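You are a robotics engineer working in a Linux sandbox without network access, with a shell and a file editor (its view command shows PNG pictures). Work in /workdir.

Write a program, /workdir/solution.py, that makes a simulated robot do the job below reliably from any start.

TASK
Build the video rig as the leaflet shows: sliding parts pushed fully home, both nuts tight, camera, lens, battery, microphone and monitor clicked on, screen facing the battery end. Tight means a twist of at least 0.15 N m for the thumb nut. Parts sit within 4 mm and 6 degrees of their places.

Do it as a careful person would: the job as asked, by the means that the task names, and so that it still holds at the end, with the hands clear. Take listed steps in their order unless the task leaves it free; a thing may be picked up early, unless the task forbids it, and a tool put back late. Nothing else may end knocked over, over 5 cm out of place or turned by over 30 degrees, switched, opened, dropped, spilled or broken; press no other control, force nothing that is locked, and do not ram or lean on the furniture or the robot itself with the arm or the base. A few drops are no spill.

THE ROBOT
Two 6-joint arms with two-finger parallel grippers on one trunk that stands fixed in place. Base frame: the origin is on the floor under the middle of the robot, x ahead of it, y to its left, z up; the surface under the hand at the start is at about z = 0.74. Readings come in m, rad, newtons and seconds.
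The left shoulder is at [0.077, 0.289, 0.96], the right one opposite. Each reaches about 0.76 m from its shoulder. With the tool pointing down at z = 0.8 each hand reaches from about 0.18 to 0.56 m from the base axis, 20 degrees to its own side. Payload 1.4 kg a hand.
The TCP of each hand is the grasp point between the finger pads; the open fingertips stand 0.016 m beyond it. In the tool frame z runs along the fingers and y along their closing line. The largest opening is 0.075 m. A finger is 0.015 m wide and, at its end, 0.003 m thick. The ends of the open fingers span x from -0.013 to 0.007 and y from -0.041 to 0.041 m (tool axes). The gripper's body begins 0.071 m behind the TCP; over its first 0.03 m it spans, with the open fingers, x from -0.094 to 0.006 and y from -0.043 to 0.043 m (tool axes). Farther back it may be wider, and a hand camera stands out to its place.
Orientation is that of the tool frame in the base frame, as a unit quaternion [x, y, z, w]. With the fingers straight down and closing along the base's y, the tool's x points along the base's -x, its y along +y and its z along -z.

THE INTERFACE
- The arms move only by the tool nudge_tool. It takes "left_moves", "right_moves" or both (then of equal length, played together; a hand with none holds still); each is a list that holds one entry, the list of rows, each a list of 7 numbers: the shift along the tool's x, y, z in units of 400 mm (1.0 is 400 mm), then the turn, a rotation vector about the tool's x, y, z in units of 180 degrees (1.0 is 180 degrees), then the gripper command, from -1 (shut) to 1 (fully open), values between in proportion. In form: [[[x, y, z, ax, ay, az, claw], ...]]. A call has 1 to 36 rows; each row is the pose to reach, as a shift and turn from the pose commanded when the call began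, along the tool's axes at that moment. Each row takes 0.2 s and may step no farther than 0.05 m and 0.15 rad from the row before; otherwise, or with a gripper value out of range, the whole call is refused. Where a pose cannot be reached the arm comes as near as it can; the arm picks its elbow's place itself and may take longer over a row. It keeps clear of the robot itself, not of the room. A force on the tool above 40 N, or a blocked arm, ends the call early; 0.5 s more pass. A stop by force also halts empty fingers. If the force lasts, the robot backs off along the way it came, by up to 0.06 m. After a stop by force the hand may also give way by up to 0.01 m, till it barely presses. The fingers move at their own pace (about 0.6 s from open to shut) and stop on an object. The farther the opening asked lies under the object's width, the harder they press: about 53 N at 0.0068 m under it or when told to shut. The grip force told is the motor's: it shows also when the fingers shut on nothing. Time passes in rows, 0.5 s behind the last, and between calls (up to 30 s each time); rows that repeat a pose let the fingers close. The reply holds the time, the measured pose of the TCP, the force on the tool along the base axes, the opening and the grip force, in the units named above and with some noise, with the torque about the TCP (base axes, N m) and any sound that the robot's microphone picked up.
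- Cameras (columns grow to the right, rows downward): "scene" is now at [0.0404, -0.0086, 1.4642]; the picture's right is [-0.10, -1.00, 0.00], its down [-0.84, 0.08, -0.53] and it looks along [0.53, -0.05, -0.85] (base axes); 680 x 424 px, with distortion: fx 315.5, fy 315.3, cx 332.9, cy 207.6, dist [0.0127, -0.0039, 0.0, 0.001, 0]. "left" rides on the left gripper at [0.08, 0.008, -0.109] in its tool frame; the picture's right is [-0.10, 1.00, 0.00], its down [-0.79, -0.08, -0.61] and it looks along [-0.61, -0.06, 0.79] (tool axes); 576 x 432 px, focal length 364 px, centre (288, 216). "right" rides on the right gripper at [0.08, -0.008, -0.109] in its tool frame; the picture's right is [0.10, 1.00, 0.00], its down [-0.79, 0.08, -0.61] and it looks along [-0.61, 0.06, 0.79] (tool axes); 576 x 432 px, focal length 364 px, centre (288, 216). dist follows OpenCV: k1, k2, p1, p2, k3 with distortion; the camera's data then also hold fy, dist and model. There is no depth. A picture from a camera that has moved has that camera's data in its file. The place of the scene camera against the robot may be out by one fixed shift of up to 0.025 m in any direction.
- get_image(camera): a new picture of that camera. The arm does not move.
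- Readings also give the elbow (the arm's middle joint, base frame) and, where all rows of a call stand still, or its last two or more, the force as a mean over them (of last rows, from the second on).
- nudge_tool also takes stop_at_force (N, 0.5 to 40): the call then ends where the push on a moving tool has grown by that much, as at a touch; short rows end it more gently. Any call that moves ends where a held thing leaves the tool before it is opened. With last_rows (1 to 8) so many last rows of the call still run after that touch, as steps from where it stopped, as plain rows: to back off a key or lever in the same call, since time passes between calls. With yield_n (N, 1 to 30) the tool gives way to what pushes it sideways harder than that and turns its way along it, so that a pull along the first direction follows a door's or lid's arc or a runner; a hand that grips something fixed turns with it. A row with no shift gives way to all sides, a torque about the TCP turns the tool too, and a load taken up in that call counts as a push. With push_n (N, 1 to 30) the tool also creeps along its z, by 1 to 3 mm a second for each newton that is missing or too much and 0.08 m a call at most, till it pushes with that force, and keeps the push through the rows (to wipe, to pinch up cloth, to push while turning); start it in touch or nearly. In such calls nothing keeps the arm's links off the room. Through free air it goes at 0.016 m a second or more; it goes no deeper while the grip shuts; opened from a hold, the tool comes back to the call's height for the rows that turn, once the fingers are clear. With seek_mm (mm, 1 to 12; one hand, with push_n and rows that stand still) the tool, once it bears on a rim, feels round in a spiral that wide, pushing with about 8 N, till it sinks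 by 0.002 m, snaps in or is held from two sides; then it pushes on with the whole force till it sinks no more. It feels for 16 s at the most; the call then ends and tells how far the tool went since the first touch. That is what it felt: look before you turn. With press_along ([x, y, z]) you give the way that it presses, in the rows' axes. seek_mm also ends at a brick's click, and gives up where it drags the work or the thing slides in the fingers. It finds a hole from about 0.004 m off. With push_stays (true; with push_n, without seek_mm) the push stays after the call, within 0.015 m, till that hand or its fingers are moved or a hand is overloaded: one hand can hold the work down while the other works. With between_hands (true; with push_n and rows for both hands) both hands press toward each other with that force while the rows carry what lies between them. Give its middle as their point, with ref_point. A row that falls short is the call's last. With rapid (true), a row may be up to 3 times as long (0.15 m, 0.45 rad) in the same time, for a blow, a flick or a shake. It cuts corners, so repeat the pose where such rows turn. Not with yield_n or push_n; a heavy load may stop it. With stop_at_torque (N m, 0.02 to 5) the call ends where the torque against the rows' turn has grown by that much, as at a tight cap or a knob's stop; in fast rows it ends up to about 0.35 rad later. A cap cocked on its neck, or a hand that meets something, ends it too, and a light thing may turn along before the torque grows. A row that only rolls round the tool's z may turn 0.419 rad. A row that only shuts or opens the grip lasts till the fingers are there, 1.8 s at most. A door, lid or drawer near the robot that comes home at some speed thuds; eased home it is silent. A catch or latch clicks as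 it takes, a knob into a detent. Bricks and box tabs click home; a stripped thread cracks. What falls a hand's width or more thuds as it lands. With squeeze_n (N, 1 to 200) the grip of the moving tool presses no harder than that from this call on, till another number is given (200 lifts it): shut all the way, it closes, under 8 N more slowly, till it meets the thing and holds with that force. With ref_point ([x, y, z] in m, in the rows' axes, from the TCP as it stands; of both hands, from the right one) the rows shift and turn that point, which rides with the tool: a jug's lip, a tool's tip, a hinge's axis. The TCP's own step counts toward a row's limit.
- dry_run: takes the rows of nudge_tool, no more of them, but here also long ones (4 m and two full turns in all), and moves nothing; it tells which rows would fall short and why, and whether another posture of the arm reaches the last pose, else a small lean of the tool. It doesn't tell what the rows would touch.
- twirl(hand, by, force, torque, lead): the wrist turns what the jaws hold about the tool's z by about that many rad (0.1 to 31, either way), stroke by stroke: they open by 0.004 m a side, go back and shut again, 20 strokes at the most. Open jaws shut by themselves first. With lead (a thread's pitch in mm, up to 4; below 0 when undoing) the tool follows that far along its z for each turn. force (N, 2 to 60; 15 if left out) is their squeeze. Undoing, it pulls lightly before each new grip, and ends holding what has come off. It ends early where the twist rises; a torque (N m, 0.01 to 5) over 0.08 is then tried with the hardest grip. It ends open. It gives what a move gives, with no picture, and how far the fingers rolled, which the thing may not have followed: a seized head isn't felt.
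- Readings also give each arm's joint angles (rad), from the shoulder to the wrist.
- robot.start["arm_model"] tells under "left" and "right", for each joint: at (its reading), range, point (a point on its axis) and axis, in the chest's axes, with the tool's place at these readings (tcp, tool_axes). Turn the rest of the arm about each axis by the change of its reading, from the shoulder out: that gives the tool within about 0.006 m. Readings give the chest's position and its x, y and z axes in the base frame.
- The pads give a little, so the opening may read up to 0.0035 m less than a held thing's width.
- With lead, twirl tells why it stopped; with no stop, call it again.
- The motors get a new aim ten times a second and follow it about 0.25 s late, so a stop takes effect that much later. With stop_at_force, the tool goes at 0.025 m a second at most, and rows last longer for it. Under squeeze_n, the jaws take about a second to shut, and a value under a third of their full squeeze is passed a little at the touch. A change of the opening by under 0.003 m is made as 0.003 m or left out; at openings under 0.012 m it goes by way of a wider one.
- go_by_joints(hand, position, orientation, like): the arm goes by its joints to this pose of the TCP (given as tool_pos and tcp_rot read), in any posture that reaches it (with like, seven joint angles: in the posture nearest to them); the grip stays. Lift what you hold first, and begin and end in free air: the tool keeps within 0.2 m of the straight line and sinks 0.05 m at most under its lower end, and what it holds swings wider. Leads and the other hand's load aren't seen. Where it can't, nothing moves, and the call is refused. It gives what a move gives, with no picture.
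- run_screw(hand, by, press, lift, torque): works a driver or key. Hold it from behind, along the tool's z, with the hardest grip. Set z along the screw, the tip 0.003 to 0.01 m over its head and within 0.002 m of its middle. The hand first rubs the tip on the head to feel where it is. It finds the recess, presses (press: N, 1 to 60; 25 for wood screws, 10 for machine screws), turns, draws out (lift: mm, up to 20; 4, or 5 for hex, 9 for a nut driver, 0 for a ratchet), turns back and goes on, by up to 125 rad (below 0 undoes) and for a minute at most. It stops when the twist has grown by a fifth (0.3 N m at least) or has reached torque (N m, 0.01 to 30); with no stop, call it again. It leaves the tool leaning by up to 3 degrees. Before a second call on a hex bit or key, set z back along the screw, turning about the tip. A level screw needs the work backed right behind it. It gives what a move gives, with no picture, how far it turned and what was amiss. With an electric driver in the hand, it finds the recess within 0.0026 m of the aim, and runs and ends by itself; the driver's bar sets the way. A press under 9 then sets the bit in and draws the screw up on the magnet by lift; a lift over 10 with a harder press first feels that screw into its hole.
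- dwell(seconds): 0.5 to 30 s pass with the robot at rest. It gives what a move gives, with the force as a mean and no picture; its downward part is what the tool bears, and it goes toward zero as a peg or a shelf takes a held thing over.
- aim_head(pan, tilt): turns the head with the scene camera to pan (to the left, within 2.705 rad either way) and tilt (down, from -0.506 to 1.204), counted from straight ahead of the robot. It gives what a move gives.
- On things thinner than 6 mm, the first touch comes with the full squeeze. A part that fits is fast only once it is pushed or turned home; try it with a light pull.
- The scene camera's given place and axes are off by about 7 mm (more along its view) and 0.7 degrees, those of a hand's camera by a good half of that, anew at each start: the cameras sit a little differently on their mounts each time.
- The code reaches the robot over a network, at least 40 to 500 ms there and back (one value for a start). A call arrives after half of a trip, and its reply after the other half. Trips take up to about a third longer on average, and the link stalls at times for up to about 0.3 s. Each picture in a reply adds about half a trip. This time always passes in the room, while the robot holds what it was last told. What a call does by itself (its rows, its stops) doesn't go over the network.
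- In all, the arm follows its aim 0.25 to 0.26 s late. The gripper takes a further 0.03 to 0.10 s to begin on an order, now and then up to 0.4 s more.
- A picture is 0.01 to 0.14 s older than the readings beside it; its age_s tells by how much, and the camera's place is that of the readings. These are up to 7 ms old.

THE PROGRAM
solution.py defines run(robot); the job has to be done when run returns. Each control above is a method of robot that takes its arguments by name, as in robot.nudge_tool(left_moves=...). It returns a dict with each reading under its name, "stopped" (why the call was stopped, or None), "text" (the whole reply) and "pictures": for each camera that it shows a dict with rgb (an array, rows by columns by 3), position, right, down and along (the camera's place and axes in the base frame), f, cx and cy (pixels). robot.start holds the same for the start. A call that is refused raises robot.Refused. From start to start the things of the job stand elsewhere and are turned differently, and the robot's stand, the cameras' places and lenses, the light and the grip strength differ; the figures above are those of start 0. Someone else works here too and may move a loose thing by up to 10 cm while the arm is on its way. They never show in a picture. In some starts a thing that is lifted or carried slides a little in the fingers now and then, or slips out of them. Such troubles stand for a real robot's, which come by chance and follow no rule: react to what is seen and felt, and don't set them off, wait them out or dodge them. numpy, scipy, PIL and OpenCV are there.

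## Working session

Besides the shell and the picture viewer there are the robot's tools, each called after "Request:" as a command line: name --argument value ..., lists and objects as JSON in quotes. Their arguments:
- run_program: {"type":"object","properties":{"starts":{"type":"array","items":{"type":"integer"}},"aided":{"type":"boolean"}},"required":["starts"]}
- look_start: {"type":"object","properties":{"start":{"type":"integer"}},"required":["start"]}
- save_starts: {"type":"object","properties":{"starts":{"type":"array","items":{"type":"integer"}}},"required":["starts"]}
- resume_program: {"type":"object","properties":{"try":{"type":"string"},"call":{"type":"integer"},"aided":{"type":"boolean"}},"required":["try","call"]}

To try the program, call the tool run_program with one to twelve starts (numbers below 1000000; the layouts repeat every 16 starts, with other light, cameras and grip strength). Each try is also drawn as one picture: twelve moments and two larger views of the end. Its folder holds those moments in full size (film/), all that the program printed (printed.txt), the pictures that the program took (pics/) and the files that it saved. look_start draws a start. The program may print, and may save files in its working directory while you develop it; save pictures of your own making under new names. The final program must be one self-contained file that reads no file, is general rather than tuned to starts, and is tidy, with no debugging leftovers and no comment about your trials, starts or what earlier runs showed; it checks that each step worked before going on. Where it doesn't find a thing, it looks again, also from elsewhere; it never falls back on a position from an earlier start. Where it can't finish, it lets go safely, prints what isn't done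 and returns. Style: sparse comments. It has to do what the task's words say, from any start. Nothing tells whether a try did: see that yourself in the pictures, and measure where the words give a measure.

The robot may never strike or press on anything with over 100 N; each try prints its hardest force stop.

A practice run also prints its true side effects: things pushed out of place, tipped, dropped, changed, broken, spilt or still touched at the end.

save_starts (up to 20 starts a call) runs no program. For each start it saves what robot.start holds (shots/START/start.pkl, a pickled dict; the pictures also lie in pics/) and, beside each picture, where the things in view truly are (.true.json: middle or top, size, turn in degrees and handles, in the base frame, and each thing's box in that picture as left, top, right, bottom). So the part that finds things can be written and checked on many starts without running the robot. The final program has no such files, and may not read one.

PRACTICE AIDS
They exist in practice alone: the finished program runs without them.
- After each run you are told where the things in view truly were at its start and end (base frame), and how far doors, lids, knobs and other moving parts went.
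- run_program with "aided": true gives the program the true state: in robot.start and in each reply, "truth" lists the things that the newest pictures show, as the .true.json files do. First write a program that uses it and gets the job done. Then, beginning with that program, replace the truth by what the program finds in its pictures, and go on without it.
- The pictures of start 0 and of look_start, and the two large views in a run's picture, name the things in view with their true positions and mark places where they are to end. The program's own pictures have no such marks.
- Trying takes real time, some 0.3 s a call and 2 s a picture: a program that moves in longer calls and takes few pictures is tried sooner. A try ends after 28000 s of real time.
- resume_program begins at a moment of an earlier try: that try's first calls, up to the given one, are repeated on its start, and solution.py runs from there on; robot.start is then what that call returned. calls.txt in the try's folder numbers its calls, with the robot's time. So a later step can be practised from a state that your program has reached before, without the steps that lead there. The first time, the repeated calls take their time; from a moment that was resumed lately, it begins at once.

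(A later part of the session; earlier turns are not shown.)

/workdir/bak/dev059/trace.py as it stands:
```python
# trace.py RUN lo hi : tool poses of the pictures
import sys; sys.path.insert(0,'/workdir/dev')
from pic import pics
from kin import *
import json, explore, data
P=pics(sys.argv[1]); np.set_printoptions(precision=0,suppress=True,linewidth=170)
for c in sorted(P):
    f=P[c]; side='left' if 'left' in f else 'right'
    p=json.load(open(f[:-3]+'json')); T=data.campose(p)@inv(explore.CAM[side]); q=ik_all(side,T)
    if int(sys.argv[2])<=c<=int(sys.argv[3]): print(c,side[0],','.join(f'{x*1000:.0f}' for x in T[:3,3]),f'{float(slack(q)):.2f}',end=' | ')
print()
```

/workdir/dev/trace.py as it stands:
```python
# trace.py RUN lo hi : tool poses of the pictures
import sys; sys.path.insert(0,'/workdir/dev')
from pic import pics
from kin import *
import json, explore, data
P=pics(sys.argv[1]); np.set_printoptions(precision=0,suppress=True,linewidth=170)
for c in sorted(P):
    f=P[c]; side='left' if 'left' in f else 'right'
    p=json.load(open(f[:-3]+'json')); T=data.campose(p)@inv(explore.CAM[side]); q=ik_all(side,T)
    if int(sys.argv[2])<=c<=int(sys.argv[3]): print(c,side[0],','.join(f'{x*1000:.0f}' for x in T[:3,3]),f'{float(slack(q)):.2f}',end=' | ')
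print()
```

```bash
cd /workdir/dev && cat plan.py; sed -n 1,183p grasps.py
```

```text
import collections
from scipy.spatial import cKDTree
from grasps import *

# The stances in which parts are put down, where not only upright.
STEADY = {'camera': [0, 1, 2, 3, 4], 'monitor': [0, 1, 2, 3], 'battery': [0, 1, 2, 3, 4], 'mic': [1, 2, 3],
          'nut': [0, 2]}
# How far aslant a fallen part may be let go, to tip over the rest of the way by itself.
ASLANT = {'nut': 0.35, 'lens': 0.35}
LIFT = 0.035
GRID = np.stack(np.meshgrid(np.arange(0.21, 0.56, 0.01), np.arange(-0.56, 0.6, 0.01)), -1).reshape(-1, 2)
# How far these points of the table lie outside the zone that each hand reaches well.
REMOTE = np.array([np.maximum(np.abs(np.hypot(*(GRID - root(side)[:2]).T) - 0.34) - 0.09, 0) for side in SIDE])
Leg = collections.namedtuple('Leg', 'cost thing arm grasp place', defaults=[None] * 3)


def outline(bodies):
    """Points that cover the bodies as seen from above."""
    points = np.vstack([apply(M, model.skin)[:, :2] for model, M in bodies] + [np.full((1, 2), 9)])
    return np.unique(np.round(points / 0.006), axis=0) * 0.006


def built(B, steps=STEPS):
    return [(MODELS['base'], B)] + [(MODELS[s.name], B @ s.place) for s in steps]


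def lanes(B, steps=STEPS):
    """The rig with the room that its sliding parts need."""
    return built(B) + [(MODELS[s.name], B @ s.at(depth)) for s in steps if s.way is X
                       for depth in np.arange(-0.015, s.depth, 0.02)]


def tilted(model, M, angle):
    M = turned(model, M, ry(angle))
    return shift(z=-table_distance(skin_balls(model, M))) @ M


def strain(arm, poses, least=0.03):
    """A cost for tool poses that grows toward the end of the arm's reach."""
    room = arm.solve(poses)[1]
    return np.where(room > least, 6 * np.maximum(0.15 - room, 0) + 5 * (room < 0.03), np.inf)


def fitting_cost(arm, B, step, grasps, least):
    """What it costs to put the part on with each grasp, for one or many poses of the base."""
    cost = np.full(B.shape[:-2] + (len(grasps),), np.inf)
    for k, g in enumerate(grasps):
        if g.turn is not None:
            poses = [shift(z=0.008) @ step.at(-0.015), step.at(-0.008) @ step.twist, step.place]
            cost[..., k] = strain(arm, B[..., None, :, :] @ (np.array(poses) @ g.turn @ g.G), least).max(-1)
    return cost


class Planner(Mover):
    """Chooses grasps, and places where a part is put down to be gripped anew."""

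    def placements(self, thing, keep_out, stances=None):
        """Poses in which the part could be put down, with what they cost."""
        name, cradled = thing.name, thing.name in ('rod', 'filter')
        found = [(M, 0.5) for M in self.slots(thing) * (cradled and not stances)]
        taken = cKDTree(np.vstack([outline(self.bodies(thing)), keep_out]))
        free, spots = np.minimum(taken.query(GRID)[0], self.margin(GRID) - 0.01), []
        for remote, count in ((REMOTE[0], 4), (REMOTE[1], 8), (REMOTE.max(0), 15)):
            worth = np.minimum(free - thing.model.radius, 0.05) - 0.5 * remote + 0.01 * free
            worth[(free < 0.03) | (remote > 0.15)] = -1
            while len(spots) < count and worth.max() > -1:
                spots.append(GRID[worth.argmax()])
                worth[np.linalg.norm(GRID - spots[-1], axis=1) < (0.08 if count < 15 else 0.04)] = -1
        tried = [sum(np.hypot(*p - M[:2, 3]) < 0.06 for M in thing.visited) for p in spots]
        fallen = [len(USUAL[name]) + k for k, R in enumerate(FALLEN.get(name, [])) if R[2] @ thing.M[2, :3] > 0.95]
        stances = stances or [STANCES[name][k] for k in {*STEADY.get(name, [0]), *fallen}]
        for S, yaw in itertools.product(stances, np.arange(16) * PI / 8):
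            shape = thin(outline([(thing.model, pose(rz(yaw)) @ S)])[:-1], 60)
            points = np.reshape(spots, (-1, 1, 2)) + shape
            room = np.minimum(taken.query(points)[0], self.margin(points)).min(1, initial=1)
            found += [(on_table(*p, yaw) @ S, 2 * cradled + 8 * max(0.05 - r, 0) + visits)
                      for p, r, visits in zip(spots, room, tried) if r > 0.018]
        return found

    def towings(self, thing):
        """Poses to which the part could be drawn over the table."""
        found = []
        for R in TWELVE * thing.portable:
            for distance in (0.02, 0.04, 0.06, 0.08):
                M = shift(*distance * R[0]) @ thing.M
                balls = skin_balls(thing.model, M)
                if body_distance(balls, self.bodies(thing)) < 0.01:
                    break
                found += [(M, 1 - 10 * distance)] * int(self.margin(balls[:, :2]).min() > 0.01)
        return found

    def touched(self, balls, thing):
        margin = -0.001 if thing.cramped else 0.001 if isinstance(thing.carrier, Perch) else 0.004
        return [t for t in self.things if t is not thing and body_distance(balls, [(t.model, t.M)]) < (
            -0.0005 if t.name == thing.name + ' rest' else margin)]

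    def in_the_way(self, arm, thing, T, grasp, rig=(), margin=0.002):
        """The things that keep the open hand from this pose, or None if the robot or the rig to come does."""
        poses = np.array([T, T @ shift(z=-0.02), T @ shift(z=-0.045), shift(z=LIFT) @ T])
        (qs, room), opening = arm.solve(poses), grasp.opening
        if room.min() < 0 or min(self.clearance(arm, q, [], opening, table=False) for q in qs) < margin:
            return None
        eye, balls = (poses[2] @ arm.mount)[:3, 3], np.vstack([arm.balls(q, opening) for q in qs])
        if STAND.cast(eye, apply(T, [(0, 0, 0.01)]) - 0.005 * X - eye)[0][0] < 1 or body_distance(balls, rig) < 0.015:
            return None
        hand, own = hand_shape(arm.side, round(1000 * opening)), [(thing.model, inv(grasp.entry))]
        for back in (0.045, 0.065, 0.085):
            if body_distance(placed(shift(z=-back), hand), own) < 0.011:
                balls = np.vstack([balls, placed(T @ shift(z=-back - 0.02), hand)])
        return self.touched(balls, thing)

    def in_the_lane(self, arm, thing, step, grasp):
        """The things that keep the hand from putting the part on, or None if the arm or the rig does."""
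        poses = self.site @ np.array([step.at(depth) for depth in np.linspace(step.held, -0.015, 5)])
        qs, rig = arm.solve(poses @ grasp.turn @ grasp.G)[0], built(self.site, STEPS[:STEPS.index(step)])
        if min(self.clearance(arm, q, rig, grasp.width + more) for q in qs[::4] for more in (-0.004, 0.006)) < 0.0005:
            return None
        if step.name == 'lens' and not self.brace_for(arm, qs[0], self.site):
            return None
        if step is not self.step:
            return []
        balls = np.vstack([arm.balls(q, grasp.opening) for q in qs] + [skin_balls(thing.model, M) for M in poses])
        return [t for t in self.touched(balls, thing) if t.loose]

    def brace_for(self, arm, q, B):
        """A tool pose in which the other arm can hold the base down while this one pushes from these joint angles."""
        other, rig = self.other(arm), built(B, STEPS[:5])
        poses = B @ np.array([g.G for g in BRACES])
        costs = np.maximum(strain(other, poses), strain(other, poses @ shift(z=-0.05))) + [g.cost for g in BRACES]
        # The robot keeps the commanded poses apart, and these lie far beyond the soft arms.
        pushing = np.vstack([arm.balls(q + arm.yield_to(q, force * B[:3, 0], 0 * Z), 0.06) for force in (0, 20, 40)])
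        best, least = None, np.inf
        for k in np.argsort(costs):
            if costs[k] >= least:
                break
            joints = other.solve(shift(z=0.005) @ poses[k])[0]
            balls, pressing = (other.balls(joints + other.yield_to(joints, -force * Z, 0.016 * Z), 0.001)
                               for force in (0, 25))
            room = min(min(arm_distance(b, pushing), stand_distance(b) + 0.01) for b in (balls, pressing))
            free = min(body_distance(balls, rig + [(t.model, t.M) for t in self.things if t.loose and arm.held]),
                       table_distance(balls) - 0.008, leaflet_distance(balls, self.leaflet) - 0.015)
            if room > 0.012 and free > 0.002 and costs[k] + 30 * max(0.05 - room, 0) < least:
                best, least = BRACES[k], costs[k] + 30 * max(0.05 - room, 0)
        return best

    def plan(self, thing, step, keep_out, waiting=()):
        """The first leg of a part's cheapest way onto the rig. If other things wait for it, it is only put aside."""
        options = [(arm, g) for arm in self.arms for g in usable(thing.name, arm.side)]
        tows = np.array([g.tows for _, g in options])
        nearby = [(thing.M, np.inf)] + (self.towings(thing) if tows.any() else [])
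        flat = self.placements(thing, keep_out)
        tilts = pm(ASLANT[thing.name]) if thing.name in ASLANT and thing.M[2, 2] < 0.5 else ()
        aslant = [(tilted(thing.model, M, tilt), cost + 1) for tilt in tilts for M, cost in flat]
        places, putting = (np.array(a) for a in zip(*nearby, *flat, *aslant))
        settled = np.r_[:len(nearby), np.tile(len(nearby) + np.arange(len(flat)), 1 + len(tilts))]
        gripping, fitting = [], []
        for arm in self.arms:
            grasps = usable(thing.name, arm.side)
            T, cost = places[:, None] @ np.array([g.G for g in grasps]), np.array([g.cost for g in grasps])
            T[0] = thing.M @ np.array([g.entry for g in grasps])
            low = np.zeros(T.shape[:2])
            for k, g in enumerate(grasps):
                balls = hand_shape(arm.side, round(1000 * g.opening))
                rows, index = np.unique(T[:, k, 2].round(5), axis=0, return_inverse=True)
                low[:, k] = ((rows[:, :3] @ balls[:, :3].T - balls[:, 3] * 1.4).min(1) + rows[:, 3])[index]
            wrist, tilt = T[..., 2, 3] - T[..., 2, :3] @ HAND - TABLE, 1 + T[..., 2, 2]
            ok = (low > TABLE + 0.0012) & (tilt < 0.8) & (wrist > 0.11)
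            c = np.where(ok, 0.8 * tilt + 4 * np.maximum(tilt - 0.5, 0) + 100 * np.maximum(0.135 - wrist, 0), np.inf)
            c[ok] += np.maximum(strain(arm, T[ok], 0), strain(arm, shift(z=LIFT) @ T[ok], 0))
            gripping.append(c + cost / 2)
            fitting.append(fitting_cost(arm, self.site, step, grasps, 0) + cost / 2)
        gripping, fitting = np.hstack(gripping), np.hstack(fitting)
        failures = np.array([1.5 * thing.failed.count((arm.side, g.G.tobytes())) for arm, g in options])
        gripping[0] += failures
        square = failures + [np.inf if g.skewed or g.tows else 0 for _, g in options]
        putting = np.where((np.arange(len(places)) < len(nearby))[:, None] == tows, 1 + putting[:, None], np.inf)
        checked, anywhere, rig = {}, False, built(self.site, STEPS[:STEPS.index(step)]) * (step is not self.step)
        while True:
            to_go, legs = fitting, []
            for _ in range(4):
                onward = gripping[settled] + square + to_go
                through = gripping + putting + onward.min(1)[:, None]
                legs.append((through.min(0), through.argmin(0), onward.argmin(1)))
                to_go = np.minimum(fitting, legs[-1][0])
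            total = gripping[0] + (legs[-1][0] if waiting else to_go)
            k = total.argmin()
            if not np.isfinite(total[k]):
                if not waiting or anywhere:
                    return Leg(np.inf, thing)
                # There may be more room later, so any place will do for now.
                anywhere, fitting = True, np.full(len(options), 10.0)
                checked.update({(-1, k): [] for k in range(len(options))})
                continue
            path = [(0, k)]
            for cost, place, pick in legs[::-1]:
                if cost[k] < fitting[k] or waiting and len(path) == 1:
                    path += [(place[k], k), (settled[place[k]], pick[place[k]])]
                    k = path[-1][1]
            for p, k in [leg for leg in path + [(-1, k)] if leg not in checked]:
                arm, g = options[k]
                costs, tight = fitting if p < 0 else gripping[p], 0
                if p < 0:
                    found = self.in_the_lane(arm, thing, step, g)
                else:
                    grip = arm, thing, places[p] @ (g.G if p else g.entry), g, rig if p or not waiting else ()
                    found = self.in_the_way(*grip, 0.018 if p else 0.01)
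                    for margin, extra in ((0.002, 3), (-0.002, 6), (-0.005, 12)):
                        if found is None and p < len(nearby):
                            found, tight = self.in_the_way(*grip, margin), extra
                checked[p, k] = found
                if found != [] or tight:
                    loose = found is not None and all(p <= 0 and t.portable and t not in waiting for t in found)
                    costs[k] += 4 * len(found) + tight if loose else np.inf
                    break
            else:
                self.path = [(p, *options[k], places[p]) for p, k in path]
                (arm, g), found = options[path[0][1]], checked[path[0]] or checked[-1, path[-1][1]]
                if not found:
                    return Leg(total.min(), thing, arm, g, places[path[1][0]] if len(path) > 1 else None)
                hand = placed(thing.M @ g.entry, hand_shape(arm.side, round(1000 * g.opening)))[:, :2]
                leg = self.put_aside(found[0], np.vstack([keep_out, hand]), (*waiting, thing))
                if leg.arm:
                    return leg._replace(cost=total.min())
                if checked[path[0]]:
                    gripping[path[0]] = np.inf
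                else:
                    fitting[path[-1][1]] = np.inf

    def step_for(self, thing):
        return next(s for s in STEPS if s.name == thing.name and s not in self.done)

    def put_aside(self, thing, keep_out, waiting):
        return self.plan(thing, self.step_for(thing), np.vstack([keep_out, outline([(thing.model, thing.M)])]), waiting)
from motion import *

# The costs of grasps that only tow a part over the table, and of those that only get it out of a bad spot.
TOW, RESCUE = 6, 20


class Grasp:
    """A tool pose in a part's frame. Those that put the part on the rig have its turn there."""

    def __init__(self, G, width, cost=0.0, spare=18, turn=None, entry=None):
        self.G, self.width, self.cost, self.turn = G, width / 1000, cost, turn
        self.opening = min((width + spare) / 1000, FULL)
        # A skewed grasp begins at another pose: the fingers swing the part into line, or swivel around the filter.
        self.skewed, self.entry = entry is not None, G if entry is None else entry
        self.tows, self.rescues = cost == TOW, cost >= RESCUE


def tool_at(tip, closing, approach):
    """The tool pose with the middle between its fingertips at this point, given in mm."""
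    R = np.column_stack([np.cross(closing, approach), closing, approach])
    return pose(R, (np.array(tip) - R @ (-1.5, 0, 16)) / 1000)


def fan(points, closing, width, angles, reach=0, cost=0.0, spare=18, around=None, skew=0):
    """Grasps from many sides of the closing line, with the fingertips so far past each point."""
    grasps, around = [], (-Z if abs(closing[2]) < 0.99 else -X) if around is None else around
    for point, angle, sign in itertools.product(points, np.radians(angles), (1, -1)):
        approach = rexp(closing * angle) @ around
        G = tool_at(point + reach * approach, sign * closing, approach)
        for lean in np.radians(np.unique(pm(skew))):
            R = rexp(np.cross(closing, approach) * lean)
            entry = tool_at(point + reach * R @ approach, sign * R @ closing, R @ approach) if skew else None
            grasps.append(Grasp(G, width, cost, spare, entry=entry))
    return grasps


def final(tip, closing, width, cameras, turns=(np.eye(3),), cost=0.0, spare=14, tilts=(0,)):
    """Grasps from above with the hand's camera on one of these sides, for each turn that leaves the part the same."""
    return [Grasp(pose(turn.T) @ tool_at(tip, closing * np.sign(np.cross(closing, -Z) @ camera),
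                                         rexp(closing * np.radians(tilt)) @ -Z),
                  width, cost + abs(tilt) / 80, spare, pose(turn))
            for camera in cameras for turn in turns for tilt in tilts]


def rolled(points, width, rolls, angles, reach, cost, spare=14, axis=X):
    """Grasps from around a level cylinder."""
    return [g for R in (rexp(axis * a) for a in np.radians(rolls))
            for g in fan(points, R @ np.cross(Z, axis), width, angles, reach, cost, spare, R @ -Z)]


def tab(tilts):
    return final((0, 0, 83), X, 7.2, [Y, -Y], BOTH, tilts=tilts)


ROUND, STEEP, TILTS = np.arange(0, 360, 15), np.arange(-45, 46, 7.5), (0, -12, 12, -24, 24)
BOTH, TWELVE = (np.eye(3), rz(PI)), [rz(k * PI / 6) for k in range(12)]
GRASPS = {
    'rod': final((25, 0, -5.5), Y, 15, [-X], BOTH) + fan([(0, 0, -5)], Y, 15, STEEP, spare=14)
    + rolled([(-76, 0, 0), (76, 0, 0)], 15, (-30, -15, 0, 15, 30), (0,), 8, 1.5),
    'lens': final((-46, 0, -11), Y, 48.4, [-X]) + final((-32, 0, -11), Y, 48.4, [X], cost=0.2)
    + final((-46, 0, -6), Y, 48.4, [-X], [rx(a) for a in (-0.45, -0.25, 0.25, 0.45)], 0.6)
    + fan([(-35, 0, 0)], Y, 48.4, ROUND, 11) + rolled([(-35, 0, 0)], 48.4, (-21, -14, 14, 21), (0,), 6, 0.6, 11)
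    + rolled([(11, 0, 0)], 21.5, STEEP[::2], (0,), 9, 3)
    + rolled([(11, 0, 0)], 21.5, (-57, -51, 51, 57), (0,), 6, 3.5, 12)
    + fan([(-35, 0, 1)], Y, 48, TILTS, cost=RESCUE) + fan([(-35, 0, 6)], Y, 46, TILTS, cost=RESCUE + 1),
    'focus': final((0, 0, -8), X, 24.8, [Y, -Y], tilts=TILTS[:3])
    + fan([(0, -8, -8), (0, 18, -8)], X, 24.8, STEEP, cost=0.1)
    + fan([(0, 0, 3), (0, 22, 3)], X, 24.8, STEEP[::2], 3, 2.0, 24, skew=14)
    + fan([(0, -10, 0)], Z, 26.4, ROUND, 6, 1) + rolled([(0, -70, 22.2)], 35, STEEP * 1.5, TILTS[:3], 8, 10, 12, Y),
    'matte': final((-4, 0, 83), X, 40, [Y, -Y], tilts=TILTS)
    + fan([(-4, 0, 66), (-4, -22, 72), (-4, 22, 72)], X, 40, STEEP)
    + fan([(-4, 0, 88)], X, 40, STEEP[::2], 16, 2.0, 35, skew=14)
    + fan([(-4, 0, 90)], X, 40, STEEP[::2], 16, 3.0, 35, skew=28)
    + fan([(-9, y, 42) for y in pm(50.7)], Y, 2.5, np.arange(-30, 46, 15), cost=RESCUE, around=X)
    + [g for g in fan([(16, y, 52) for y in pm(32.5)], Y, 31, (-45, -30, 0), 10, RESCUE, 12, -X)
       if not -0.9 < g.G[2, 0] < 0],
    'filter': tab(range(-36, 37, 6))
    + [Grasp(g.G, 7.2, 2.5 + abs(first - last) / 80, 14, g.turn, entry.G) for first in range(-60, 61, 6)
       for last in TILTS[1:] if first != last for entry, g in zip(tab([first]), tab([last]))]
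    + [g for s in (1, -1) for g in fan([(1.6 * s, 0, 87)], Y, 32, STEEP, cost=0.5, around=s * X)],
    'plate': final((0, 0, 2), Y, 44, [X, -X], tilts=TILTS)
    + fan([(0, 0, 2.5), (-20, 0, 2.5), (20, 0, 2.5)], Y, 44, STEEP, cost=0.1)
    + fan([(68, 0, 10.5)], X, 12, STEEP, cost=1.5) + fan([(-68, 0, 10.5)], X, 20, STEEP, cost=1.5),
    'battery': final((0, 0, 30), Y, 56, [X, -X], BOTH, tilts=TILTS) + final((0, 0, 35), X, 32, [Y, -Y], BOTH, 0.4)
    + final((4, 0, 42), Y, 56, [X], BOTH, 0.3)
    + fan([(0, 0, 30), (0, 0, 40)], Y, 56, ROUND, 12) + fan([(0, 0, 30)], X, 32, ROUND, 8)
    + fan([(0, 0, 30)], Z, 60, ROUND, 10, 0.2),
    'camera': final((0, 0, 35), Y, 58, [X, -X], spare=17) + fan([(0, 0, 38)], Y, 58, ROUND, 6)
    + fan([(0, 0, 35), (-8, 0, 35), (8, 0, 35)], Z, 70, ROUND, 2, 1.0)
    + fan([(-25, 0, 83), (25, 0, 83)], X, 5.7, ROUND, 7, 6),
    'mic': final((0, 0, 6), Y, 30, [X, -X], tilts=TILTS) + fan([(0, 0, 7)], X, 30, ROUND, 8, 0.2)
    + rolled([(26, 0, 36.3)], 19.8, ROUND, (-30, -15, 0, 15, 30), 5, 0.33)
    + rolled([(26, 0, 36.3)], 19.8, ROUND, (-30, -15, 0, 15, 30), 9, 0.2)
    + rolled([(-42, 0, 36.3)], 28.8, ROUND, (-34, 0, 34), 9, 1.5),
    'monitor': final((0, 0, 42), X, 16, [Y, -Y], tilts=TILTS) + fan([(0, 0, 41)], X, 16, ROUND, 2)
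    + fan([(-6, 0, 5), (8, 0, 2)], Y, 30, ROUND, cost=0.3)
    + [g for s in (1, -1) for y in pm(16) + pm(25)
       for g in fan([(3 * s, y, 41)], Z, 54, STEEP * 1.5, 0, 0.3, 16, s * X)],
    'nut': [g for R in TWELVE for g in final((0, 0, 5), R @ Y, 22, [R @ X], TWELVE)]
    + [g for R in TWELVE[:6] for g in fan([(0, 0, 10)], R @ Y, 22, ROUND, 6)]
    + [g for R in TWELVE[:6] for g in fan([(0, 0, 12)], R @ Y, 22, (-68, -53, 53, 68), 5, 0.5)]
    + fan([(0, 0, 8.5)], Y, 22, STEEP, 5, 0.5, around=Z),
}


def pokes(tip, approaches, cost=0.0, rolls=4):
    """Poses of the shut fingers with their tips at a point, from these directions and with any roll."""
    return [Grasp(tool_at(tip, rexp(a * roll) @ unit(np.cross(a, X)), a), 0, cost + 2 * (1 + a[2]), 0, np.eye(4))
            for a in approaches for roll in np.arange(rolls) * 2 * PI / rolls]


def prods(name, tip, tilts, leans=(0,), cost=0.0):
    """Pokes that just touch the front of a sliding part near a point, best with the flat of a finger."""
    found, own, hand = [], [(MODELS[name], np.eye(4))], hand_shape('left', 0)
    for g in pokes(tip, [rx(lean) @ ry(-tilt) @ -Z for tilt in tilts for lean in leans], cost, 12):
        poses = (shift(-back) @ g.G for back in np.arange(0, 0.012, 0.0005))
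        G = next((G for G in poses if body_distance(placed(G, hand), own) > 0), g.G)
        if body_distance(placed(G, hand[hand[:, 2] < -0.02]), own) > 0.002 and G is not g.G:
            found.append(Grasp(G, 0, g.cost + 0.5 * abs(G[0, 0]), 0, np.eye(4)))
    return found


# Grasps with which a part that is on the rig is brought the rest of its way, where not those that put it on.
ONWARD = {'rod': final((-5, 0, -5.5), Y, 15, [-X, X], spare=12)
          + final((-50, 0, -5.5), Y, 15, [-X, X], cost=0.3, spare=12)
          + prods('rod', (-100, 0, -7), (0, 0.12, 0.25, 0.4, 0.55), (-0.5, -0.25, 0, 0.25, 0.5), 0.5),
          'focus': prods('focus', (-12.4, 0, 2), (0, 0.17, 0.3), (-0.2, 0, 0.2))
          + prods('focus', (-12.4, 17, 5), (0.1, 0.2, 0.3), (-0.75, -0.9, -1.05), 1)
          + prods('focus', (-12.4, -47, 2), (0.2, 0.3, 0.4), (0.2, 0.35, 0.5, 0.65), 3),
          'matte': prods('matte', (-24, 0, 8), (0.12, 0.25, 0.4, 0.55), (-0.5, -0.25, 0, 0.25, 0.5))
          + final((-4, 0, 83), X, 40, [Y, -Y], cost=1, tilts=TILTS),
          'nut': final((0, 0, 5), Y, 22, [X], spare=18)}
TONGUE = final((43, 0, 47), X, 10.6, [Y, -Y], spare=24, tilts=TILTS)
BRACES = [g for a, out in itertools.product((0.8, 0.5, 0.2), (0.8, 0, 1.5)) for s in (1, -1)
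          for g in pokes((73, 54 * s, 13.5), [rz(s * out) @ ry(a) @ -Z])]


@functools.cache
def usable(name, side):
    """The grasps in which the hand can come in and shut without touching the part elsewhere."""
    own = [(MODELS[name], np.eye(4))]

    def fits(g):
        shut, wide = (hand_shape(side, round(1000 * w)) for w in (g.width + 0.003, g.opening))
        poses = [(g.entry @ shift(z=-back), wide) for back in (0, 0.012, 0.03)] + [(g.G, shut)]
        return all(body_distance(placed(M, balls), own) > 0.0004 for M, balls in poses)

    return [g for g in GRASPS[name] if g.rescues or fits(g)]


class Step:
    """A part's place on the rig, the way it goes there, how far, its leading point and what takes it. In mm."""

    def __init__(self, name, place, way, depth, lead, host, force, held=None):
        self.name, self.place, self.way, self.depth = name, shift(*np.array(place) / 1000), way, depth / 1000
        self.lead, self.host, self.force, self.held = np.array(lead) / 1000, host, force, (held or depth) / 1000
        self.caught, self.twist = (-np.inf, pose(rz(-1.2))) if name == 'nut' else (0.004, np.eye(4))
        self.solids, self.clicks, self.mouth = at(SHAPES[name], *place), force > 20, apply(self.at(0), self.lead)

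    def at(self, depth):
        return shift(*self.way * (depth - self.depth)) @ self.place


STEPS = [Step('rod', (-112.5, 30, 31.1), X, 65, (100, 0, 0), 'base', 11, 42),
         Step('rod', (-112.5, -30, 31.1), X, 65, (100, 0, 0), 'base', 11, 42),
         Step('focus', (-89.9, 0, 31.1), X, 135, (12.4, 0, 0), 'rod', 12, 115),
         Step('camera', (-32.5, 0, 47), -Z, 6.5, (0, 0, 0), 'base', 37),
         Step('lens', (-78.7, 0, 87), X, 8.8, (10, 0, 0), 'camera', 37),
         Step('matte', (-168.3, 0, 30.3), X, 60.2, (16, 0, 0), 'rod', 12),
         Step('battery', (43, 0, 46.7), -Z, 11.3, (0, 0, 0), 'base', 37),
         Step('filter', (-160.2, 0, 46.7), -Z, 79.5, (0, 0, 0), 'matte', 8),
         Step('plate', (-32.5, 0, 117.1), -Z, 17.5, (0, 0, 0), 'camera', 10),
         Step('nut', (-57.5, 0, 125.8), -Z, 8.8, (0, 0, 0), 'camera', 4, 2),
         Step('nut', (-7.5, 0, 125.8), -Z, 8.8, (0, 0, 0), 'camera', 4, 2),
         Step('mic', (-100.5, 0, 125.8), -Z, 8.8, (0, 0, 0), 'plate', 37),
         Step('monitor', (35.5, 0, 125.8), -Z, 8.8, (0, 0, 0), 'plate', 37)]


@functools.cache
def rig_model(steps, base=True):
    """The parts of these steps in their places, as one model."""
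    solids = SHAPES['base'] * base + [solid for step in steps for solid in step.solids]
    return Model(solids) if solids else None
```

```bash
cd /workdir/dev && cat job.py; cat mont.py; grep -n "mic" models.py
```

```text
from build import *

PITCH, ROLL = 0.001, 0.14


def longest_stroke(arm, M, G):
    """The longest run of tool poses, a row apart, that turn a nut at M clockwise."""
    poses = np.array([M @ pose(rz(-ROLL * k)) @ G for k in range(65)])
    room = np.minimum(arm.solve(poses)[1], 0.3)
    for count in range(19, 5, -1):
        runs = np.lib.stride_tricks.sliding_window_view(room, count).min(1)
        if runs.max() > max(0.006 * count, 0.05):
            return poses[runs.argmax():][:count]
    return poses[:0]


class Builder(Fitter):
    """Takes the leaflet's steps."""

    def __init__(self, robot):
        super().__init__(robot)
        self.caught, self.unsure = False, set()

    def release(self, arm, thing, step, B, opening):
        depth = min(self.depth(thing, step, B), step.depth)
        with contextlib.suppress(Trouble):
            self.push(arm, thing, step, B, depth - 0.008 * (not opening), 0)
        thing.ride(self.base, step.at(depth))
        self.let_go(arm, opening)
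        arm.slide(self.away(arm, arm.tool, -arm.tool[:3, 2]), 0.01)

    @contextlib.contextmanager
    def braced(self, arm):
        """Holds the base down with the other hand's fingertips."""
        other, brace = self.other(arm), self.brace_for(arm, arm.q, self.base.M)
        if not brace:
            yield
            return
        arm.busy, other.opening = True, 0
        try:
            self.travel(other, self.base.M @ brace.G @ shift(z=-0.05), True)
            rig = self.see_rig(other.view(), self.rig())
            B = rig.place if rig else self.base.M
            other.slide(B @ brace.G @ shift(z=-0.045))
            other.settle(shift(z=0.005) @ B @ brace.G, 0.002)
            other.lean(B @ brace.G, -4 * Z, 0.016 * Z)
            other.lean(other.tool, -23 * Z, 0.016 * Z, 6)
            dbg('  brace', twist_between(B @ brace.G, other.tool) * 1000, other.force @ B[:3, :3])
            yield
        finally:
            with contextlib.suppress(Trouble):
                arm.lean(arm.goal, 0 * Z, 0 * Z)
                if not other.parked:
                    other.lean(other.goal, 0 * Z, 0 * Z)
                    other.slide(self.away(other, other.tool, -other.tool[:3, 2]), 0.01)
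                    self.park(other)
            arm.busy = False

    def click(self, arm, thing, step, B):
        """Pushes ever harder until the part clicks, and a little more."""
        with self.braced(arm) if step.way is X and not arm.clicked else contextlib.nullcontext():
            for force in range(7, step.force + 1, 3):
                self.push(arm, thing, step, B, step.depth, force, rows=2, wiggle=0.3)
                if arm.clicked:
                    break
            if arm.clicked and step.way is not X:
                self.push(arm, thing, step, B, step.depth, max(force + 4, 16), rows=2, wiggle=0.3)
        if arm.held and not arm.clicked:
            raise Trouble(f'the {step.name} does not click')
        thing.fast = True

    def press_home(self, arm, thing, step, B):
        for force in np.linspace(3, step.force, 4):
            if self.push(arm, thing, step, B, step.depth, force, rows=2) > step.depth + 0.009:
                raise Trouble(f'the hand slides off the {step.name}')

    def screw(self, arm, thing, step, B, grasp):
        """Runs the nut down in strokes with a light grip, until it withstands a firm twist twice."""
        depth = self.depth(thing, step, self.base.M)
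        stroke = longest_stroke(arm, B @ thing.offset, grasp.G)
        if not len(stroke):
            raise Trouble('the nut is out of reach')

        def stops(poses, squeeze, torque):
            here = np.argmin([gap(T, arm.goal)[1] for T in stroke])
            arm.grip(grasp.opening)
            arm.follow(stroke[here::-1], True)
            arm.correct(0.002)
            arm.grip(0, squeeze_n=squeeze)
            if abs(arm.width - grasp.width) > 0.005:
                raise Trouble('the grip on the nut failed')
            try:
                arm.follow([*poses, poses[-1]], squeeze_n=squeeze, stop_at_torque=torque)
            except Trouble as trouble:
                dbg('  stroke', squeeze, round(depth * 1000, 1), round(arm.width * 1000, 1), arm.reply[arm.side + '_moment'], str(trouble)[15:150])
                return 'torque' in str(trouble) or squeeze < 50
            dbg('  stroke', squeeze, round(depth * 1000, 1), round(arm.width * 1000, 1), arm.reply[arm.side + '_moment'], round(arm.twist, 2), len(poses))
            return False

        def firm():
            return stops([M for pair in zip(stroke, stroke[1:9]) for M in line(*pair, 0.01, 0.05)], 200, 0.3)

        arm.settle(min(stroke, key=lambda T: gap(T, arm.goal)[1]))
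        try:
            for _ in range(int(80 / ROLL / len(stroke))):
                if (stops(stroke[1:], 25, 0.18) or depth > step.depth + 0.0012) and firm() and firm():
                    thing.fast = True
                    break
                sink = PITCH * (len(stroke) - 2.5) * ROLL / (2 * PI)
                stroke, depth = shift(z=-sink * (depth < step.depth)) @ stroke, depth + sink
        finally:
            thing.ride(self.base, step.at(min(depth, step.depth)))
            self.let_go(arm, grasp.opening)
        arm.slide(self.away(arm, arm.tool, Z), 0.01)

    def onward(self, thing, step):
        """The arm, grasp and tool pose with which to get at a part that is on the rig."""
        options = []
        for arm, g in itertools.product(self.arms, ONWARD.get(step.name) or GRASPS[step.name]):
            if g.turn is None:
                continue
            G = g.turn @ g.G
            cost = g.cost + sum(1 + (g is h) for a, h in thing.failed if a is arm and gap(g.G, h.G)[1] < 0.8)
            if step.name == 'nut':
                stroke = longest_stroke(arm, thing.M, G)
                G, cost = (inv(thing.M) @ stroke[0], cost + 40 / len(stroke)) if len(stroke) else (G, np.inf)
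            first = shift(*-0.008 * step.way * (not g.width)) @ G
            T = np.array([arm.eased(thing.M @ first @ shift(z=-0.035)), thing.M @ first, self.base.M @ step.place @ G])
            qs, room = arm.solve(T)
            if room.min() > 0:
                free = min(self.clearance(arm, q, self.bodies(thing), g.width + 0.006) for q in qs)
                cost += strain(arm, T[1:]).max() + 0.1 * np.abs(qs[0] - arm.q).sum() + 100 * max(0.005 - free, 0)
                options += [(cost, arm, g, first)] * bool(free > 0.0005 and np.isfinite(cost))
        if not options:
            raise Trouble(f'the {step.name} is out of reach')
        return min(options, key=lambda option: option[0])[1:]

    def push_on(self, thing, step):
        """Brings a part that is on the rig the rest of its way."""
        arm, g, G = self.onward(thing, step)
        dbg('push on', step.name, arm.side, g.width, G[:3, 2], G[:3, 0])
        thing.failed.append((arm, g))
        arm.opening = g.opening
        self.travel(arm, self.away(arm, thing.M @ G, -(thing.M @ G)[:3, 2]), True)
        B = self.see_fitted(arm, thing, step)
        if B is None:
            self.shortfall(thing, step)
            raise Trouble(f'the {step.name} does not show')
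        if step.name == 'nut':
            self.screw(arm, thing, step, B, g)
            return arm
        arm.settle(B @ thing.offset @ G)
        arm.grip(0)
        arm.sound = None
        thing.ride(arm, inv(arm.tool) @ B @ thing.offset if g.width else inv(g.G))
        try:
            self.drive(arm, thing, step, B, step.depth)
            (self.click if step.clicks else self.press_home)(arm, thing, step, B)
        finally:
            self.release(arm, thing, step, B, g.opening)
        return arm

    def fit(self, arm):
        """Puts the held part on the rig, as far as this grasp allows."""
        thing, step, arm.sound = arm.held, self.step, None
        B, safe = self.bring(arm, step), -0.006 if step.name == 'nut' else min(0.5 * step.held, 0.03) - 0.002
        try:
            B = self.enter(arm, step, B)
            if step.name != 'nut' and self.drive(arm, thing, step, B, step.held) < safe:
                raise Trouble(f'the {step.name} jams')
            if step.clicks:
                self.click(arm, thing, step, B)
            elif step.held == step.depth:
                self.push(arm, thing, step, B, step.depth, step.force)
        except Trouble:
            depth = max(self.depth(thing, step, B), 0)
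            if not arm.clicked:
                with contextlib.suppress(Trouble):
                    self.push(arm, thing, step, B, -0.012, -2, rows=int(depth / 0.003) + 6)
                if self.depth(thing, step, B) < safe:
                    raise
            # What withstands that pull in its place is fast, though no click was heard.
            thing.fast = arm.clicked or step.clicks and depth > step.depth - 0.002
        self.release(arm, thing, step, B, arm.grasp.opening)

    def shortfall(self, thing, step, arm=None):
        """How far a part on the rig is from home, seen by this hand or else from a better place."""
        for attempt in range(3):
            if self.see_fitted(arm if arm and not attempt else self.overlook(thing, step), thing, step) is not None:
                return step.depth - self.depth(thing, step, self.base.M)
        if not self.see_rig(self.overlook(thing, step).view(), self.rig(step)):
            raise Missing(self.base)
        self.done.pop(step, None)
        self.lay(thing, thing.M)
        thing.fast = False
        raise Missing(thing)

    def advance(self):
        """Does what comes next for the present step, and tells whether the step is done then."""
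        step, things = self.step, self.all(self.step.name)
        thing = next((t for t in things if t.carrier is self.base and t not in self.done.values()), None)
        if thing:
            arm = self.push_on(thing, step)
        else:
            keep_out = outline(lanes(self.site, STEPS[STEPS.index(step):]))
            leg = min((self.plan(t, step, keep_out) for t in things if t.lying), key=lambda leg: leg.cost)
            arm, thing = leg.arm, leg.thing
            if not arm:
                thing.astray = thing.cramped = True
                raise Trouble(f'there is no way to take the {thing.name}')
            self.carry_out(leg, self.fit)
            if leg.place is not None or step.held < step.depth:
                return False
        thing.fast, arm.sound = thing.fast and arm.sound != 'pop', None
        if self.shortfall(thing, step, arm) > 0.0025 and self.shortfall(thing, step) > 0.003:
            raise Trouble(f'the {step.name} is not home')
        if (step.clicks or step.name == 'nut') and not thing.fast:
            raise Trouble(f'the {step.name} is not fast')
        thing.ride(self.base, step.place)
        self.done[step] = thing
        return True

    def review(self, **allowed):
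        """Pushes the named sliding parts home again unless they are seen to be nearer to it than allowed."""
        for step, thing in [(s, self.done[s]) for s in STEPS if s.name in allowed]:
            def check():
                return allowed[step.name] and self.shortfall(thing, step) < allowed[step.name] or self.advance()

            self.step = step
            del self.done[step]
            self.unsure.add(step)
            with contextlib.suppress(Trouble, self.robot.Refused):
                self.persist(check, 2)
                self.unsure.remove(step)
            thing.ride(self.base, step.place)
            self.done[step] = thing

    def refasten(self):
        """After a pop: presses on the parts that had clicked, until one clicks again."""
        steps = [step for step in STEPS[::-1] if step.clicks and step in self.done]
        for arm in self.arms:
            arm.popped, arm.sound = False, None
        for step in steps:
            self.step = step
            with contextlib.suppress(Trouble, self.robot.Refused):
                self.persist(lambda: self.push_on(self.done[step], step), 0)
            if any(arm.clicked for arm in self.arms):
                return
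        self.unsure.update(steps)

    def persist(self, action, patience=12):
        """Repeats an action until it tells that it is done, and gets out of so many troubles on the way."""
        for thing in self.things:
            thing.trusted = thing.stuck = False
        for _ in range(50):
            try:
                for arm in self.arms:
                    if self.caught and not arm.parked:
                        self.set_free(arm)
                self.caught = False
                for thing in self.things:
                    if thing.astray:
                        self.search(thing)
                if action():
                    return
            except (Trouble, self.robot.Refused) as trouble:
                dbg('TROUBLE', trouble)
                patience, self.caught = patience - 1, True
                if patience < 0 or isinstance(trouble, Hopeless):
                    raise
                print(f'Trying again: {trouble}.')
        raise Trouble('it takes too many tries')

    def withdraw(self):
        """Lets go of whatever is held, low over the table, and takes the hands clear."""
        for arm in self.arms:
            for action in (self.set_free, self.lower, self.park):
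                with contextlib.suppress(Trouble, self.robot.Refused):
                    if not arm.parked:
                        action(arm)

    def lower(self, arm):
        if arm.held:
            low = np.vstack([skin_balls(arm.held.model, arm.held.M), arm.balls(arm.q)])
            with contextlib.suppress(Trouble):
                arm.slide(shift(z=-min(table_distance(low), body_distance(low, self.bodies(arm.held), 0.3))) @ arm.tool)
            self.lay(arm.held, arm.held.M)
            self.let_go(arm, arm.grasp.opening)
            arm.slide(self.away(arm, arm.tool, Z))

    def build(self):
        self.survey()
        dbg(self.mark('survey'))
        self.rate_sites()
        self.persist(self.make_room)
        dbg(self.mark('room'))
        for step in STEPS:
            self.step = step
            self.persist(self.advance)
            dbg(self.mark(step.name))
            if any(arm.popped for arm in self.arms):
                self.refasten()
            if step.name == 'focus':
                self.review(rod=0.0015, focus=0.0015)
            elif step.name == 'filter':
                self.review(rod=0.0015, matte=0.0015)
        self.review(rod=0, focus=0.0025, matte=0)
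        dbg(self.mark('end'))


def run(robot):
    builder = Builder(robot)
    try:
        builder.build()
    except Exception as trouble:
        print(f'Stopped: {trouble}.')
    builder.withdraw()
    undone = [step.name for step in STEPS if step not in builder.done or step in builder.unsure]
    print('Not done: ' + ', '.join(undone) if undone else 'The rig is built.')
import sys,cv2,numpy as np
# usage: mont.py out cols scale rot files...
out,cols,sc,rot=sys.argv[1],int(sys.argv[2]),float(sys.argv[3]),int(sys.argv[4])
ims=[]
for f in sys.argv[5:]:
    im=cv2.imread(f)
    if rot&1: im=im[::-1,::-1]
    if rot&2: im=(255*(im/255.)**0.55).astype(np.uint8)
    im=cv2.resize(im,None,fx=sc,fy=sc,interpolation=cv2.INTER_CUBIC if sc>1 else cv2.INTER_AREA)
    cv2.putText(im,f.split('/')[-1][:-4],(4,14),0,0.45,(0,255,255),1)
    ims.append(im)
h=max(i.shape[0] for i in ims);w=max(i.shape[1] for i in ims)
rows=(len(ims)+cols-1)//cols
M=np.zeros((rows*h,cols*w,3),np.uint8)
for k,i in enumerate(ims): M[k//cols*h:k//cols*h+i.shape[0],k%cols*w:k%cols*w+i.shape[1]]=i
cv2.imwrite(out,M)
32:    'mic': [box(pm(15), pm(15), (0, 14), 'dark', 1.5), box(pm(8), pm(5.5), (14, 28), 'dark'),
```

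```bash
cd /workdir/dev && export OMP_NUM_THREADS=1 OPENBLAS_NUM_THREADS=1; python trace.py 059_start135 980 1105 2>&1 | tail -3; cd /workdir/runs/059_start135/pics && python /workdir/dev/mont.py /workdir/tmp/m.png 3 0.75 0 993_left.png 1006_right.png 1008_right.png 1011_right.png 1015_left.png 1025_right.png 1027_right.png 1029_right.png 1034_left.png
```

```text
980 l 318,-60,1009 0.38 | 983 l 402,89,954 0.35 | 985 l 514,183,976 0.13 | 987 l 507,181,949 0.23 | 990 l 501,183,967 0.22 | 992 l 435,97,986 0.34 | 994 l 389,47,1032 0.38 | 997 l 439,34,995 0.20 | 999 l 342,46,964 0.34 | 1001 l 373,86,951 0.39 | 1004 l 479,97,930 0.26 | 1006 l 411,-30,953 0.21 | 1008 l 567,266,979 0.28 | 1013 r 430,-131,970 0.40 | 1015 r 515,-240,961 0.33 | 1017 r 404,-186,1032 0.30 | 1020 r 405,5,956 0.36 | 1022 r 443,-20,929 0.26 | 1024 r 400,-58,973 0.36 | 1027 r 456,-50,981 0.27 | 1029 r 487,-163,944 0.22 | 1031 r 341,56,959 0.33 | 1034 r 461,-127,950 0.24 | 1036 r 415,10,966 0.30 | 1038 r 559,-241,915 0.32 | 
```

View /workdir/tmp/m.png

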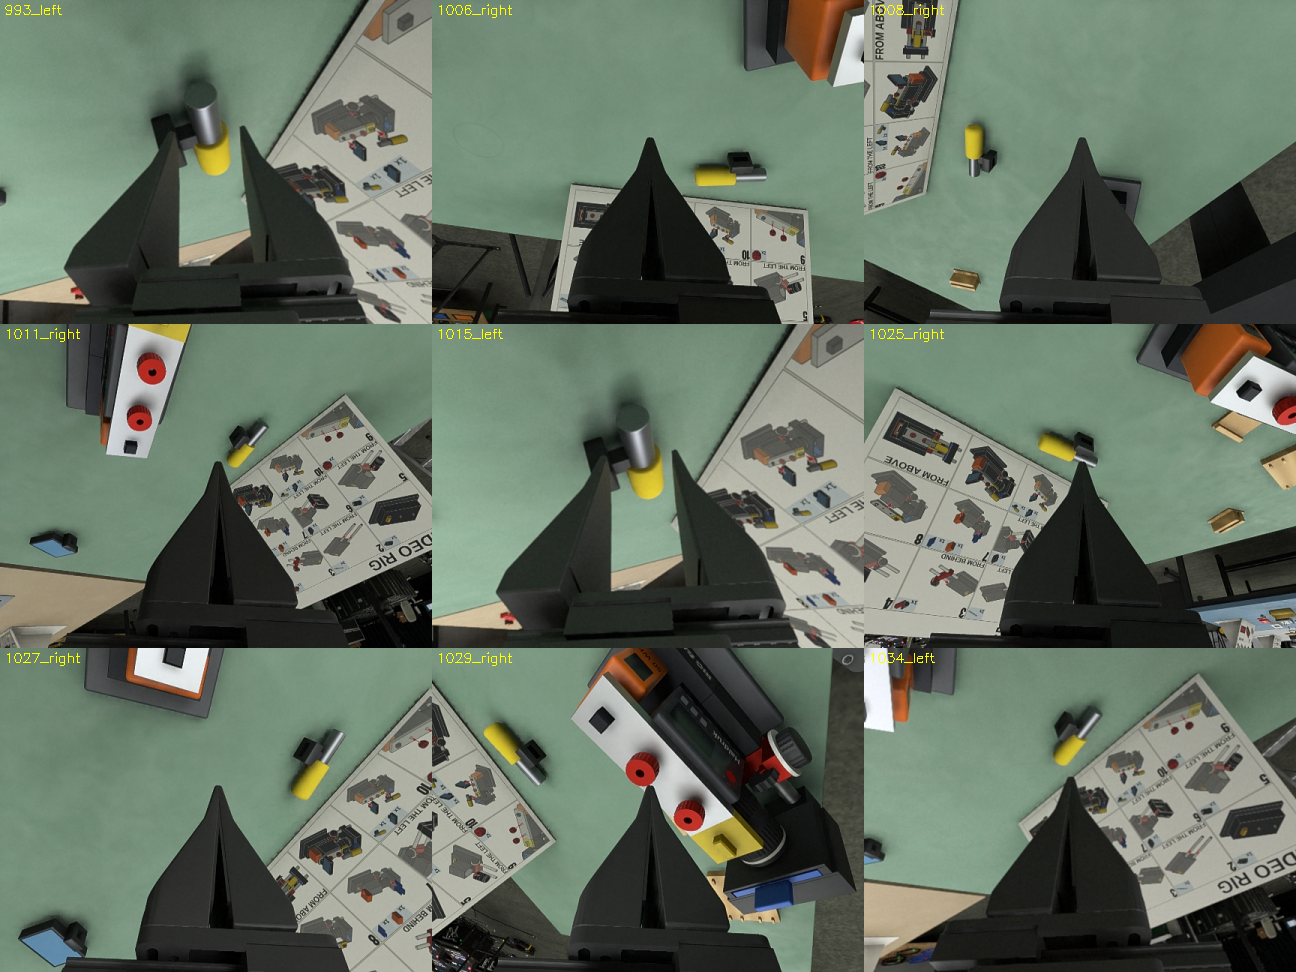

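```bash
cd /workdir/dev && cat why3.py; echo ------; cat movemc.py; echo -----; cat fallmc.py; ls /workdir/tmp/ready | head -40; for s in 7 23 39 55 71 87 119; do for d in /workdir/runs/*_start$s; do [ -d $d ] && echo $d $(grep -c -i "mic has" $d/printed.txt) $(tail -1 $d/printed.txt | cut -c1-60); done; done; grep -l "mic has fallen" /workdir/runs/*/printed.txt
```

```text
# why3.py name stance i..
from fallmc import *
from why2 import why
def table(name):
    """for each grasp: the stances in which it clears the table"""
    c=collections.Counter()
    for g in usable(name,'left'):
        b=hand_shape('left',round(1000*g.opening)); ok=[]
        for k,S in enumerate(STANCES[name]):
            T=S@g.G; low=(apply(T,b[:,:3])[:,2]-1.4*b[:,3]).min(); wrist=T[2,3]-T[2,:3]@HAND
            if low>0.0012 and T[2,2]<-0.2 and wrist>0.11: ok.append(f'{k}:{np.degrees(np.arccos(min(-T[2,2],1))):.0f}')
        if len(ok)>1: c[f'w{g.width*1000:.0f} '+' '.join(ok)]+=1
    print(name,len(GRASPS[name]),len(usable(name,'left')),dict(c))
if __name__=='__main__':
  for arg in sys.argv[1:]:
    name,*r=arg.split(':')
    if not r: table(name); continue
    for i in map(int,r[1].split(',')):
        w,t,R,run=case(name,int(r[0]),i); print(run,solve(w,t,R),end=''); why(w,t,w.step)
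------
# movemc.py layouts.. : parts moved by up to 10 cm after the room was made
from fallmc import *
import plantest
bad=n=0
for L in map(int,sys.argv[1:]):
    out=[]
    for k in (2,3,5,6,8,10,11,12):
      for i in range(2):
        R=np.random.default_rng([L,k,i]); w=ready(L,k); t=[t for t in w.all(w.step.name) if t.lying][0]
        for x in w.things: x.stuck=False
        if t.visited: continue
        for _ in range(100):
            a=R.uniform(-PI,PI); c=shift(*t.centre[:2],0); M=shift(*R.uniform(.04,.1)*rz(a)[0])@c@pose(rz(R.uniform(-.5,.5)))@inv(c)@t.M; balls=skin_balls(t.model,M)
            if body_distance(balls,w.bodies(t))>0.008 and w.margin(balls[:,:2]).min()>0: break
        w.lay(t,M); c=t.centre; d=body_distance(balls,[(x.model,x.M) for x in w.things if not x.loose],.2); o=solve(w,t,R)
        if 'FAIL' in o: t.cramped=True; o='C'+solve(w,t,R)
        n+=1; bad+='FAIL' in o
        if 'C' in o: out.append(f'{t.name}#{i}:{o}({c[0]:.2f},{c[1]:.2f} d{d*1000:.0f})')
    print(L,*out,flush=True)
print(bad,'of',n)
-----
# fallmc.py N name[:stance,..].. : how often a fallen part can still be planned onto the rig
import sys,os; sys.path.insert(0,os.path.dirname(os.path.abspath(__file__)))
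from job import *
import harness,kin,glob,time,zlib
kin.LOG[:]=[open('/dev/null','w')]
def ready(n,k):
    w=harness.load(Builder,None,f'/workdir/tmp/ready/ck_{n}.pkl'); w.step=STEPS[k]
    for st in STEPS[:k]:
        t=[t for t in w.all(st.name) if t.lying][0]; t.ride(w.base,st.place); w.done[st]=t
    return w
def jitter(R,M,p=0.003,a=0.03):
    c=shift(*M[:2,3],0); return c@pose(rz(R.normal()*a),np.r_[R.normal(size=2)*p,0])@inv(c)@M
def case(name,s,i):
    R=np.random.default_rng([zlib.crc32(name.encode()),s,i]); k=[j for j,st in enumerate(STEPS) if st.name==name][-1]
    run=R.integers(16); w=ready(run,k)
    t=[t for t in w.all(name) if t.lying][0]; a,b=t.centre,apply(w.base.M,w.step.mouth)
    for x in w.things: x.stuck=False
    while True:
        p=a+(b-a)*max(R.uniform(-.5,1),0)+R.normal(size=3)*0.045; M=on_table(*p[:2],R.uniform(-PI,PI))@STANCES[name][s]; balls=skin_balls(t.model,M)
        if body_distance(balls,w.bodies(t))>0.002 and w.margin(balls[:,:2]).min()>0 and balls[:,0].min()>0.15: break
    w.lay(t,M,STANCES[name][s]); t.failed=[]; return w,t,R,run
def solve(w,t,R):
    o=''; keep=outline(lanes(w.site,STEPS[STEPS.index(w.step):]))
    for _ in range(9):
        r=w.plan(t,w.step,keep)
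        if not r.arm: return o+'FAIL'
        o+=r.arm.side[0]+'T'*r.grasp.tows+'R'*r.grasp.rescues+'*'*r.grasp.skewed+('' if r.thing is t else '['+r.thing.name[:3]+']')
        if r.place is None: return o
        w.lay(r.thing,r.place if r.thing.name in('rod','filter') else jitter(R,r.place)); r.thing.visited.append(r.place)
    return o+'FAILLOOP'
if __name__=='__main__':
  for arg in sys.argv[2:]:
    name,_,ss=arg.partition(':')
    for s in map(int,ss.split(',')) if ss else range(len(USUAL[name]+FALLEN.get(name,[]))):
        out=[]; t0=time.time()
        for i in range(int(sys.argv[1])):
            w,t,R,run=case(name,s,i); c=t.centre; d=body_distance(skin_balls(t.model,t.M),[(x.model,x.M) for x in w.things if not x.loose],.2); o=solve(w,t,R)
            out.append(o+f'#{i}({c[0]:.2f},{c[1]:.2f} d{d*1000:.0f})'*('FAIL' in o))
        print(name,s,STANCES[name][s][2,:3].round(1),f'{time.time()-t0:.0f}s',*out,flush=True)
ck_0.pkl
ck_1.pkl
ck_10.pkl
ck_11.pkl
ck_12.pkl
ck_13.pkl
ck_14.pkl
ck_15.pkl
ck_2.pkl
ck_3.pkl
ck_4.pkl
ck_5.pkl
ck_6.pkl
ck_7.pkl
ck_8.pkl
ck_9.pkl
ck_s126.pkl
/workdir/runs/031_start7 0 arm.Trouble: not found: battery
/workdir/runs/034_start7 0 AttributeError: Can't get local object 'run.<locals>.f'
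/workdir/runs/037_start7 0 Stopped the lens is nowhere to be seen
/workdir/runs/013_start23 0
/workdir/runs/039_start55 0 Stopped the focus is out of reach
/workdir/runs/040_start71 0 Stopped the filter is nowhere to be seen
/workdir/runs/041_start71 0 fast 3 [ -8.3 4.7 -2. -13. -14.1 12.2] [2.1 0.5 1. ] [
/workdir/runs/043_start87 0 The rig is built.
/workdir/runs/049_start119 0 The rig is built.
/workdir/runs/059_start135/printed.txt
```

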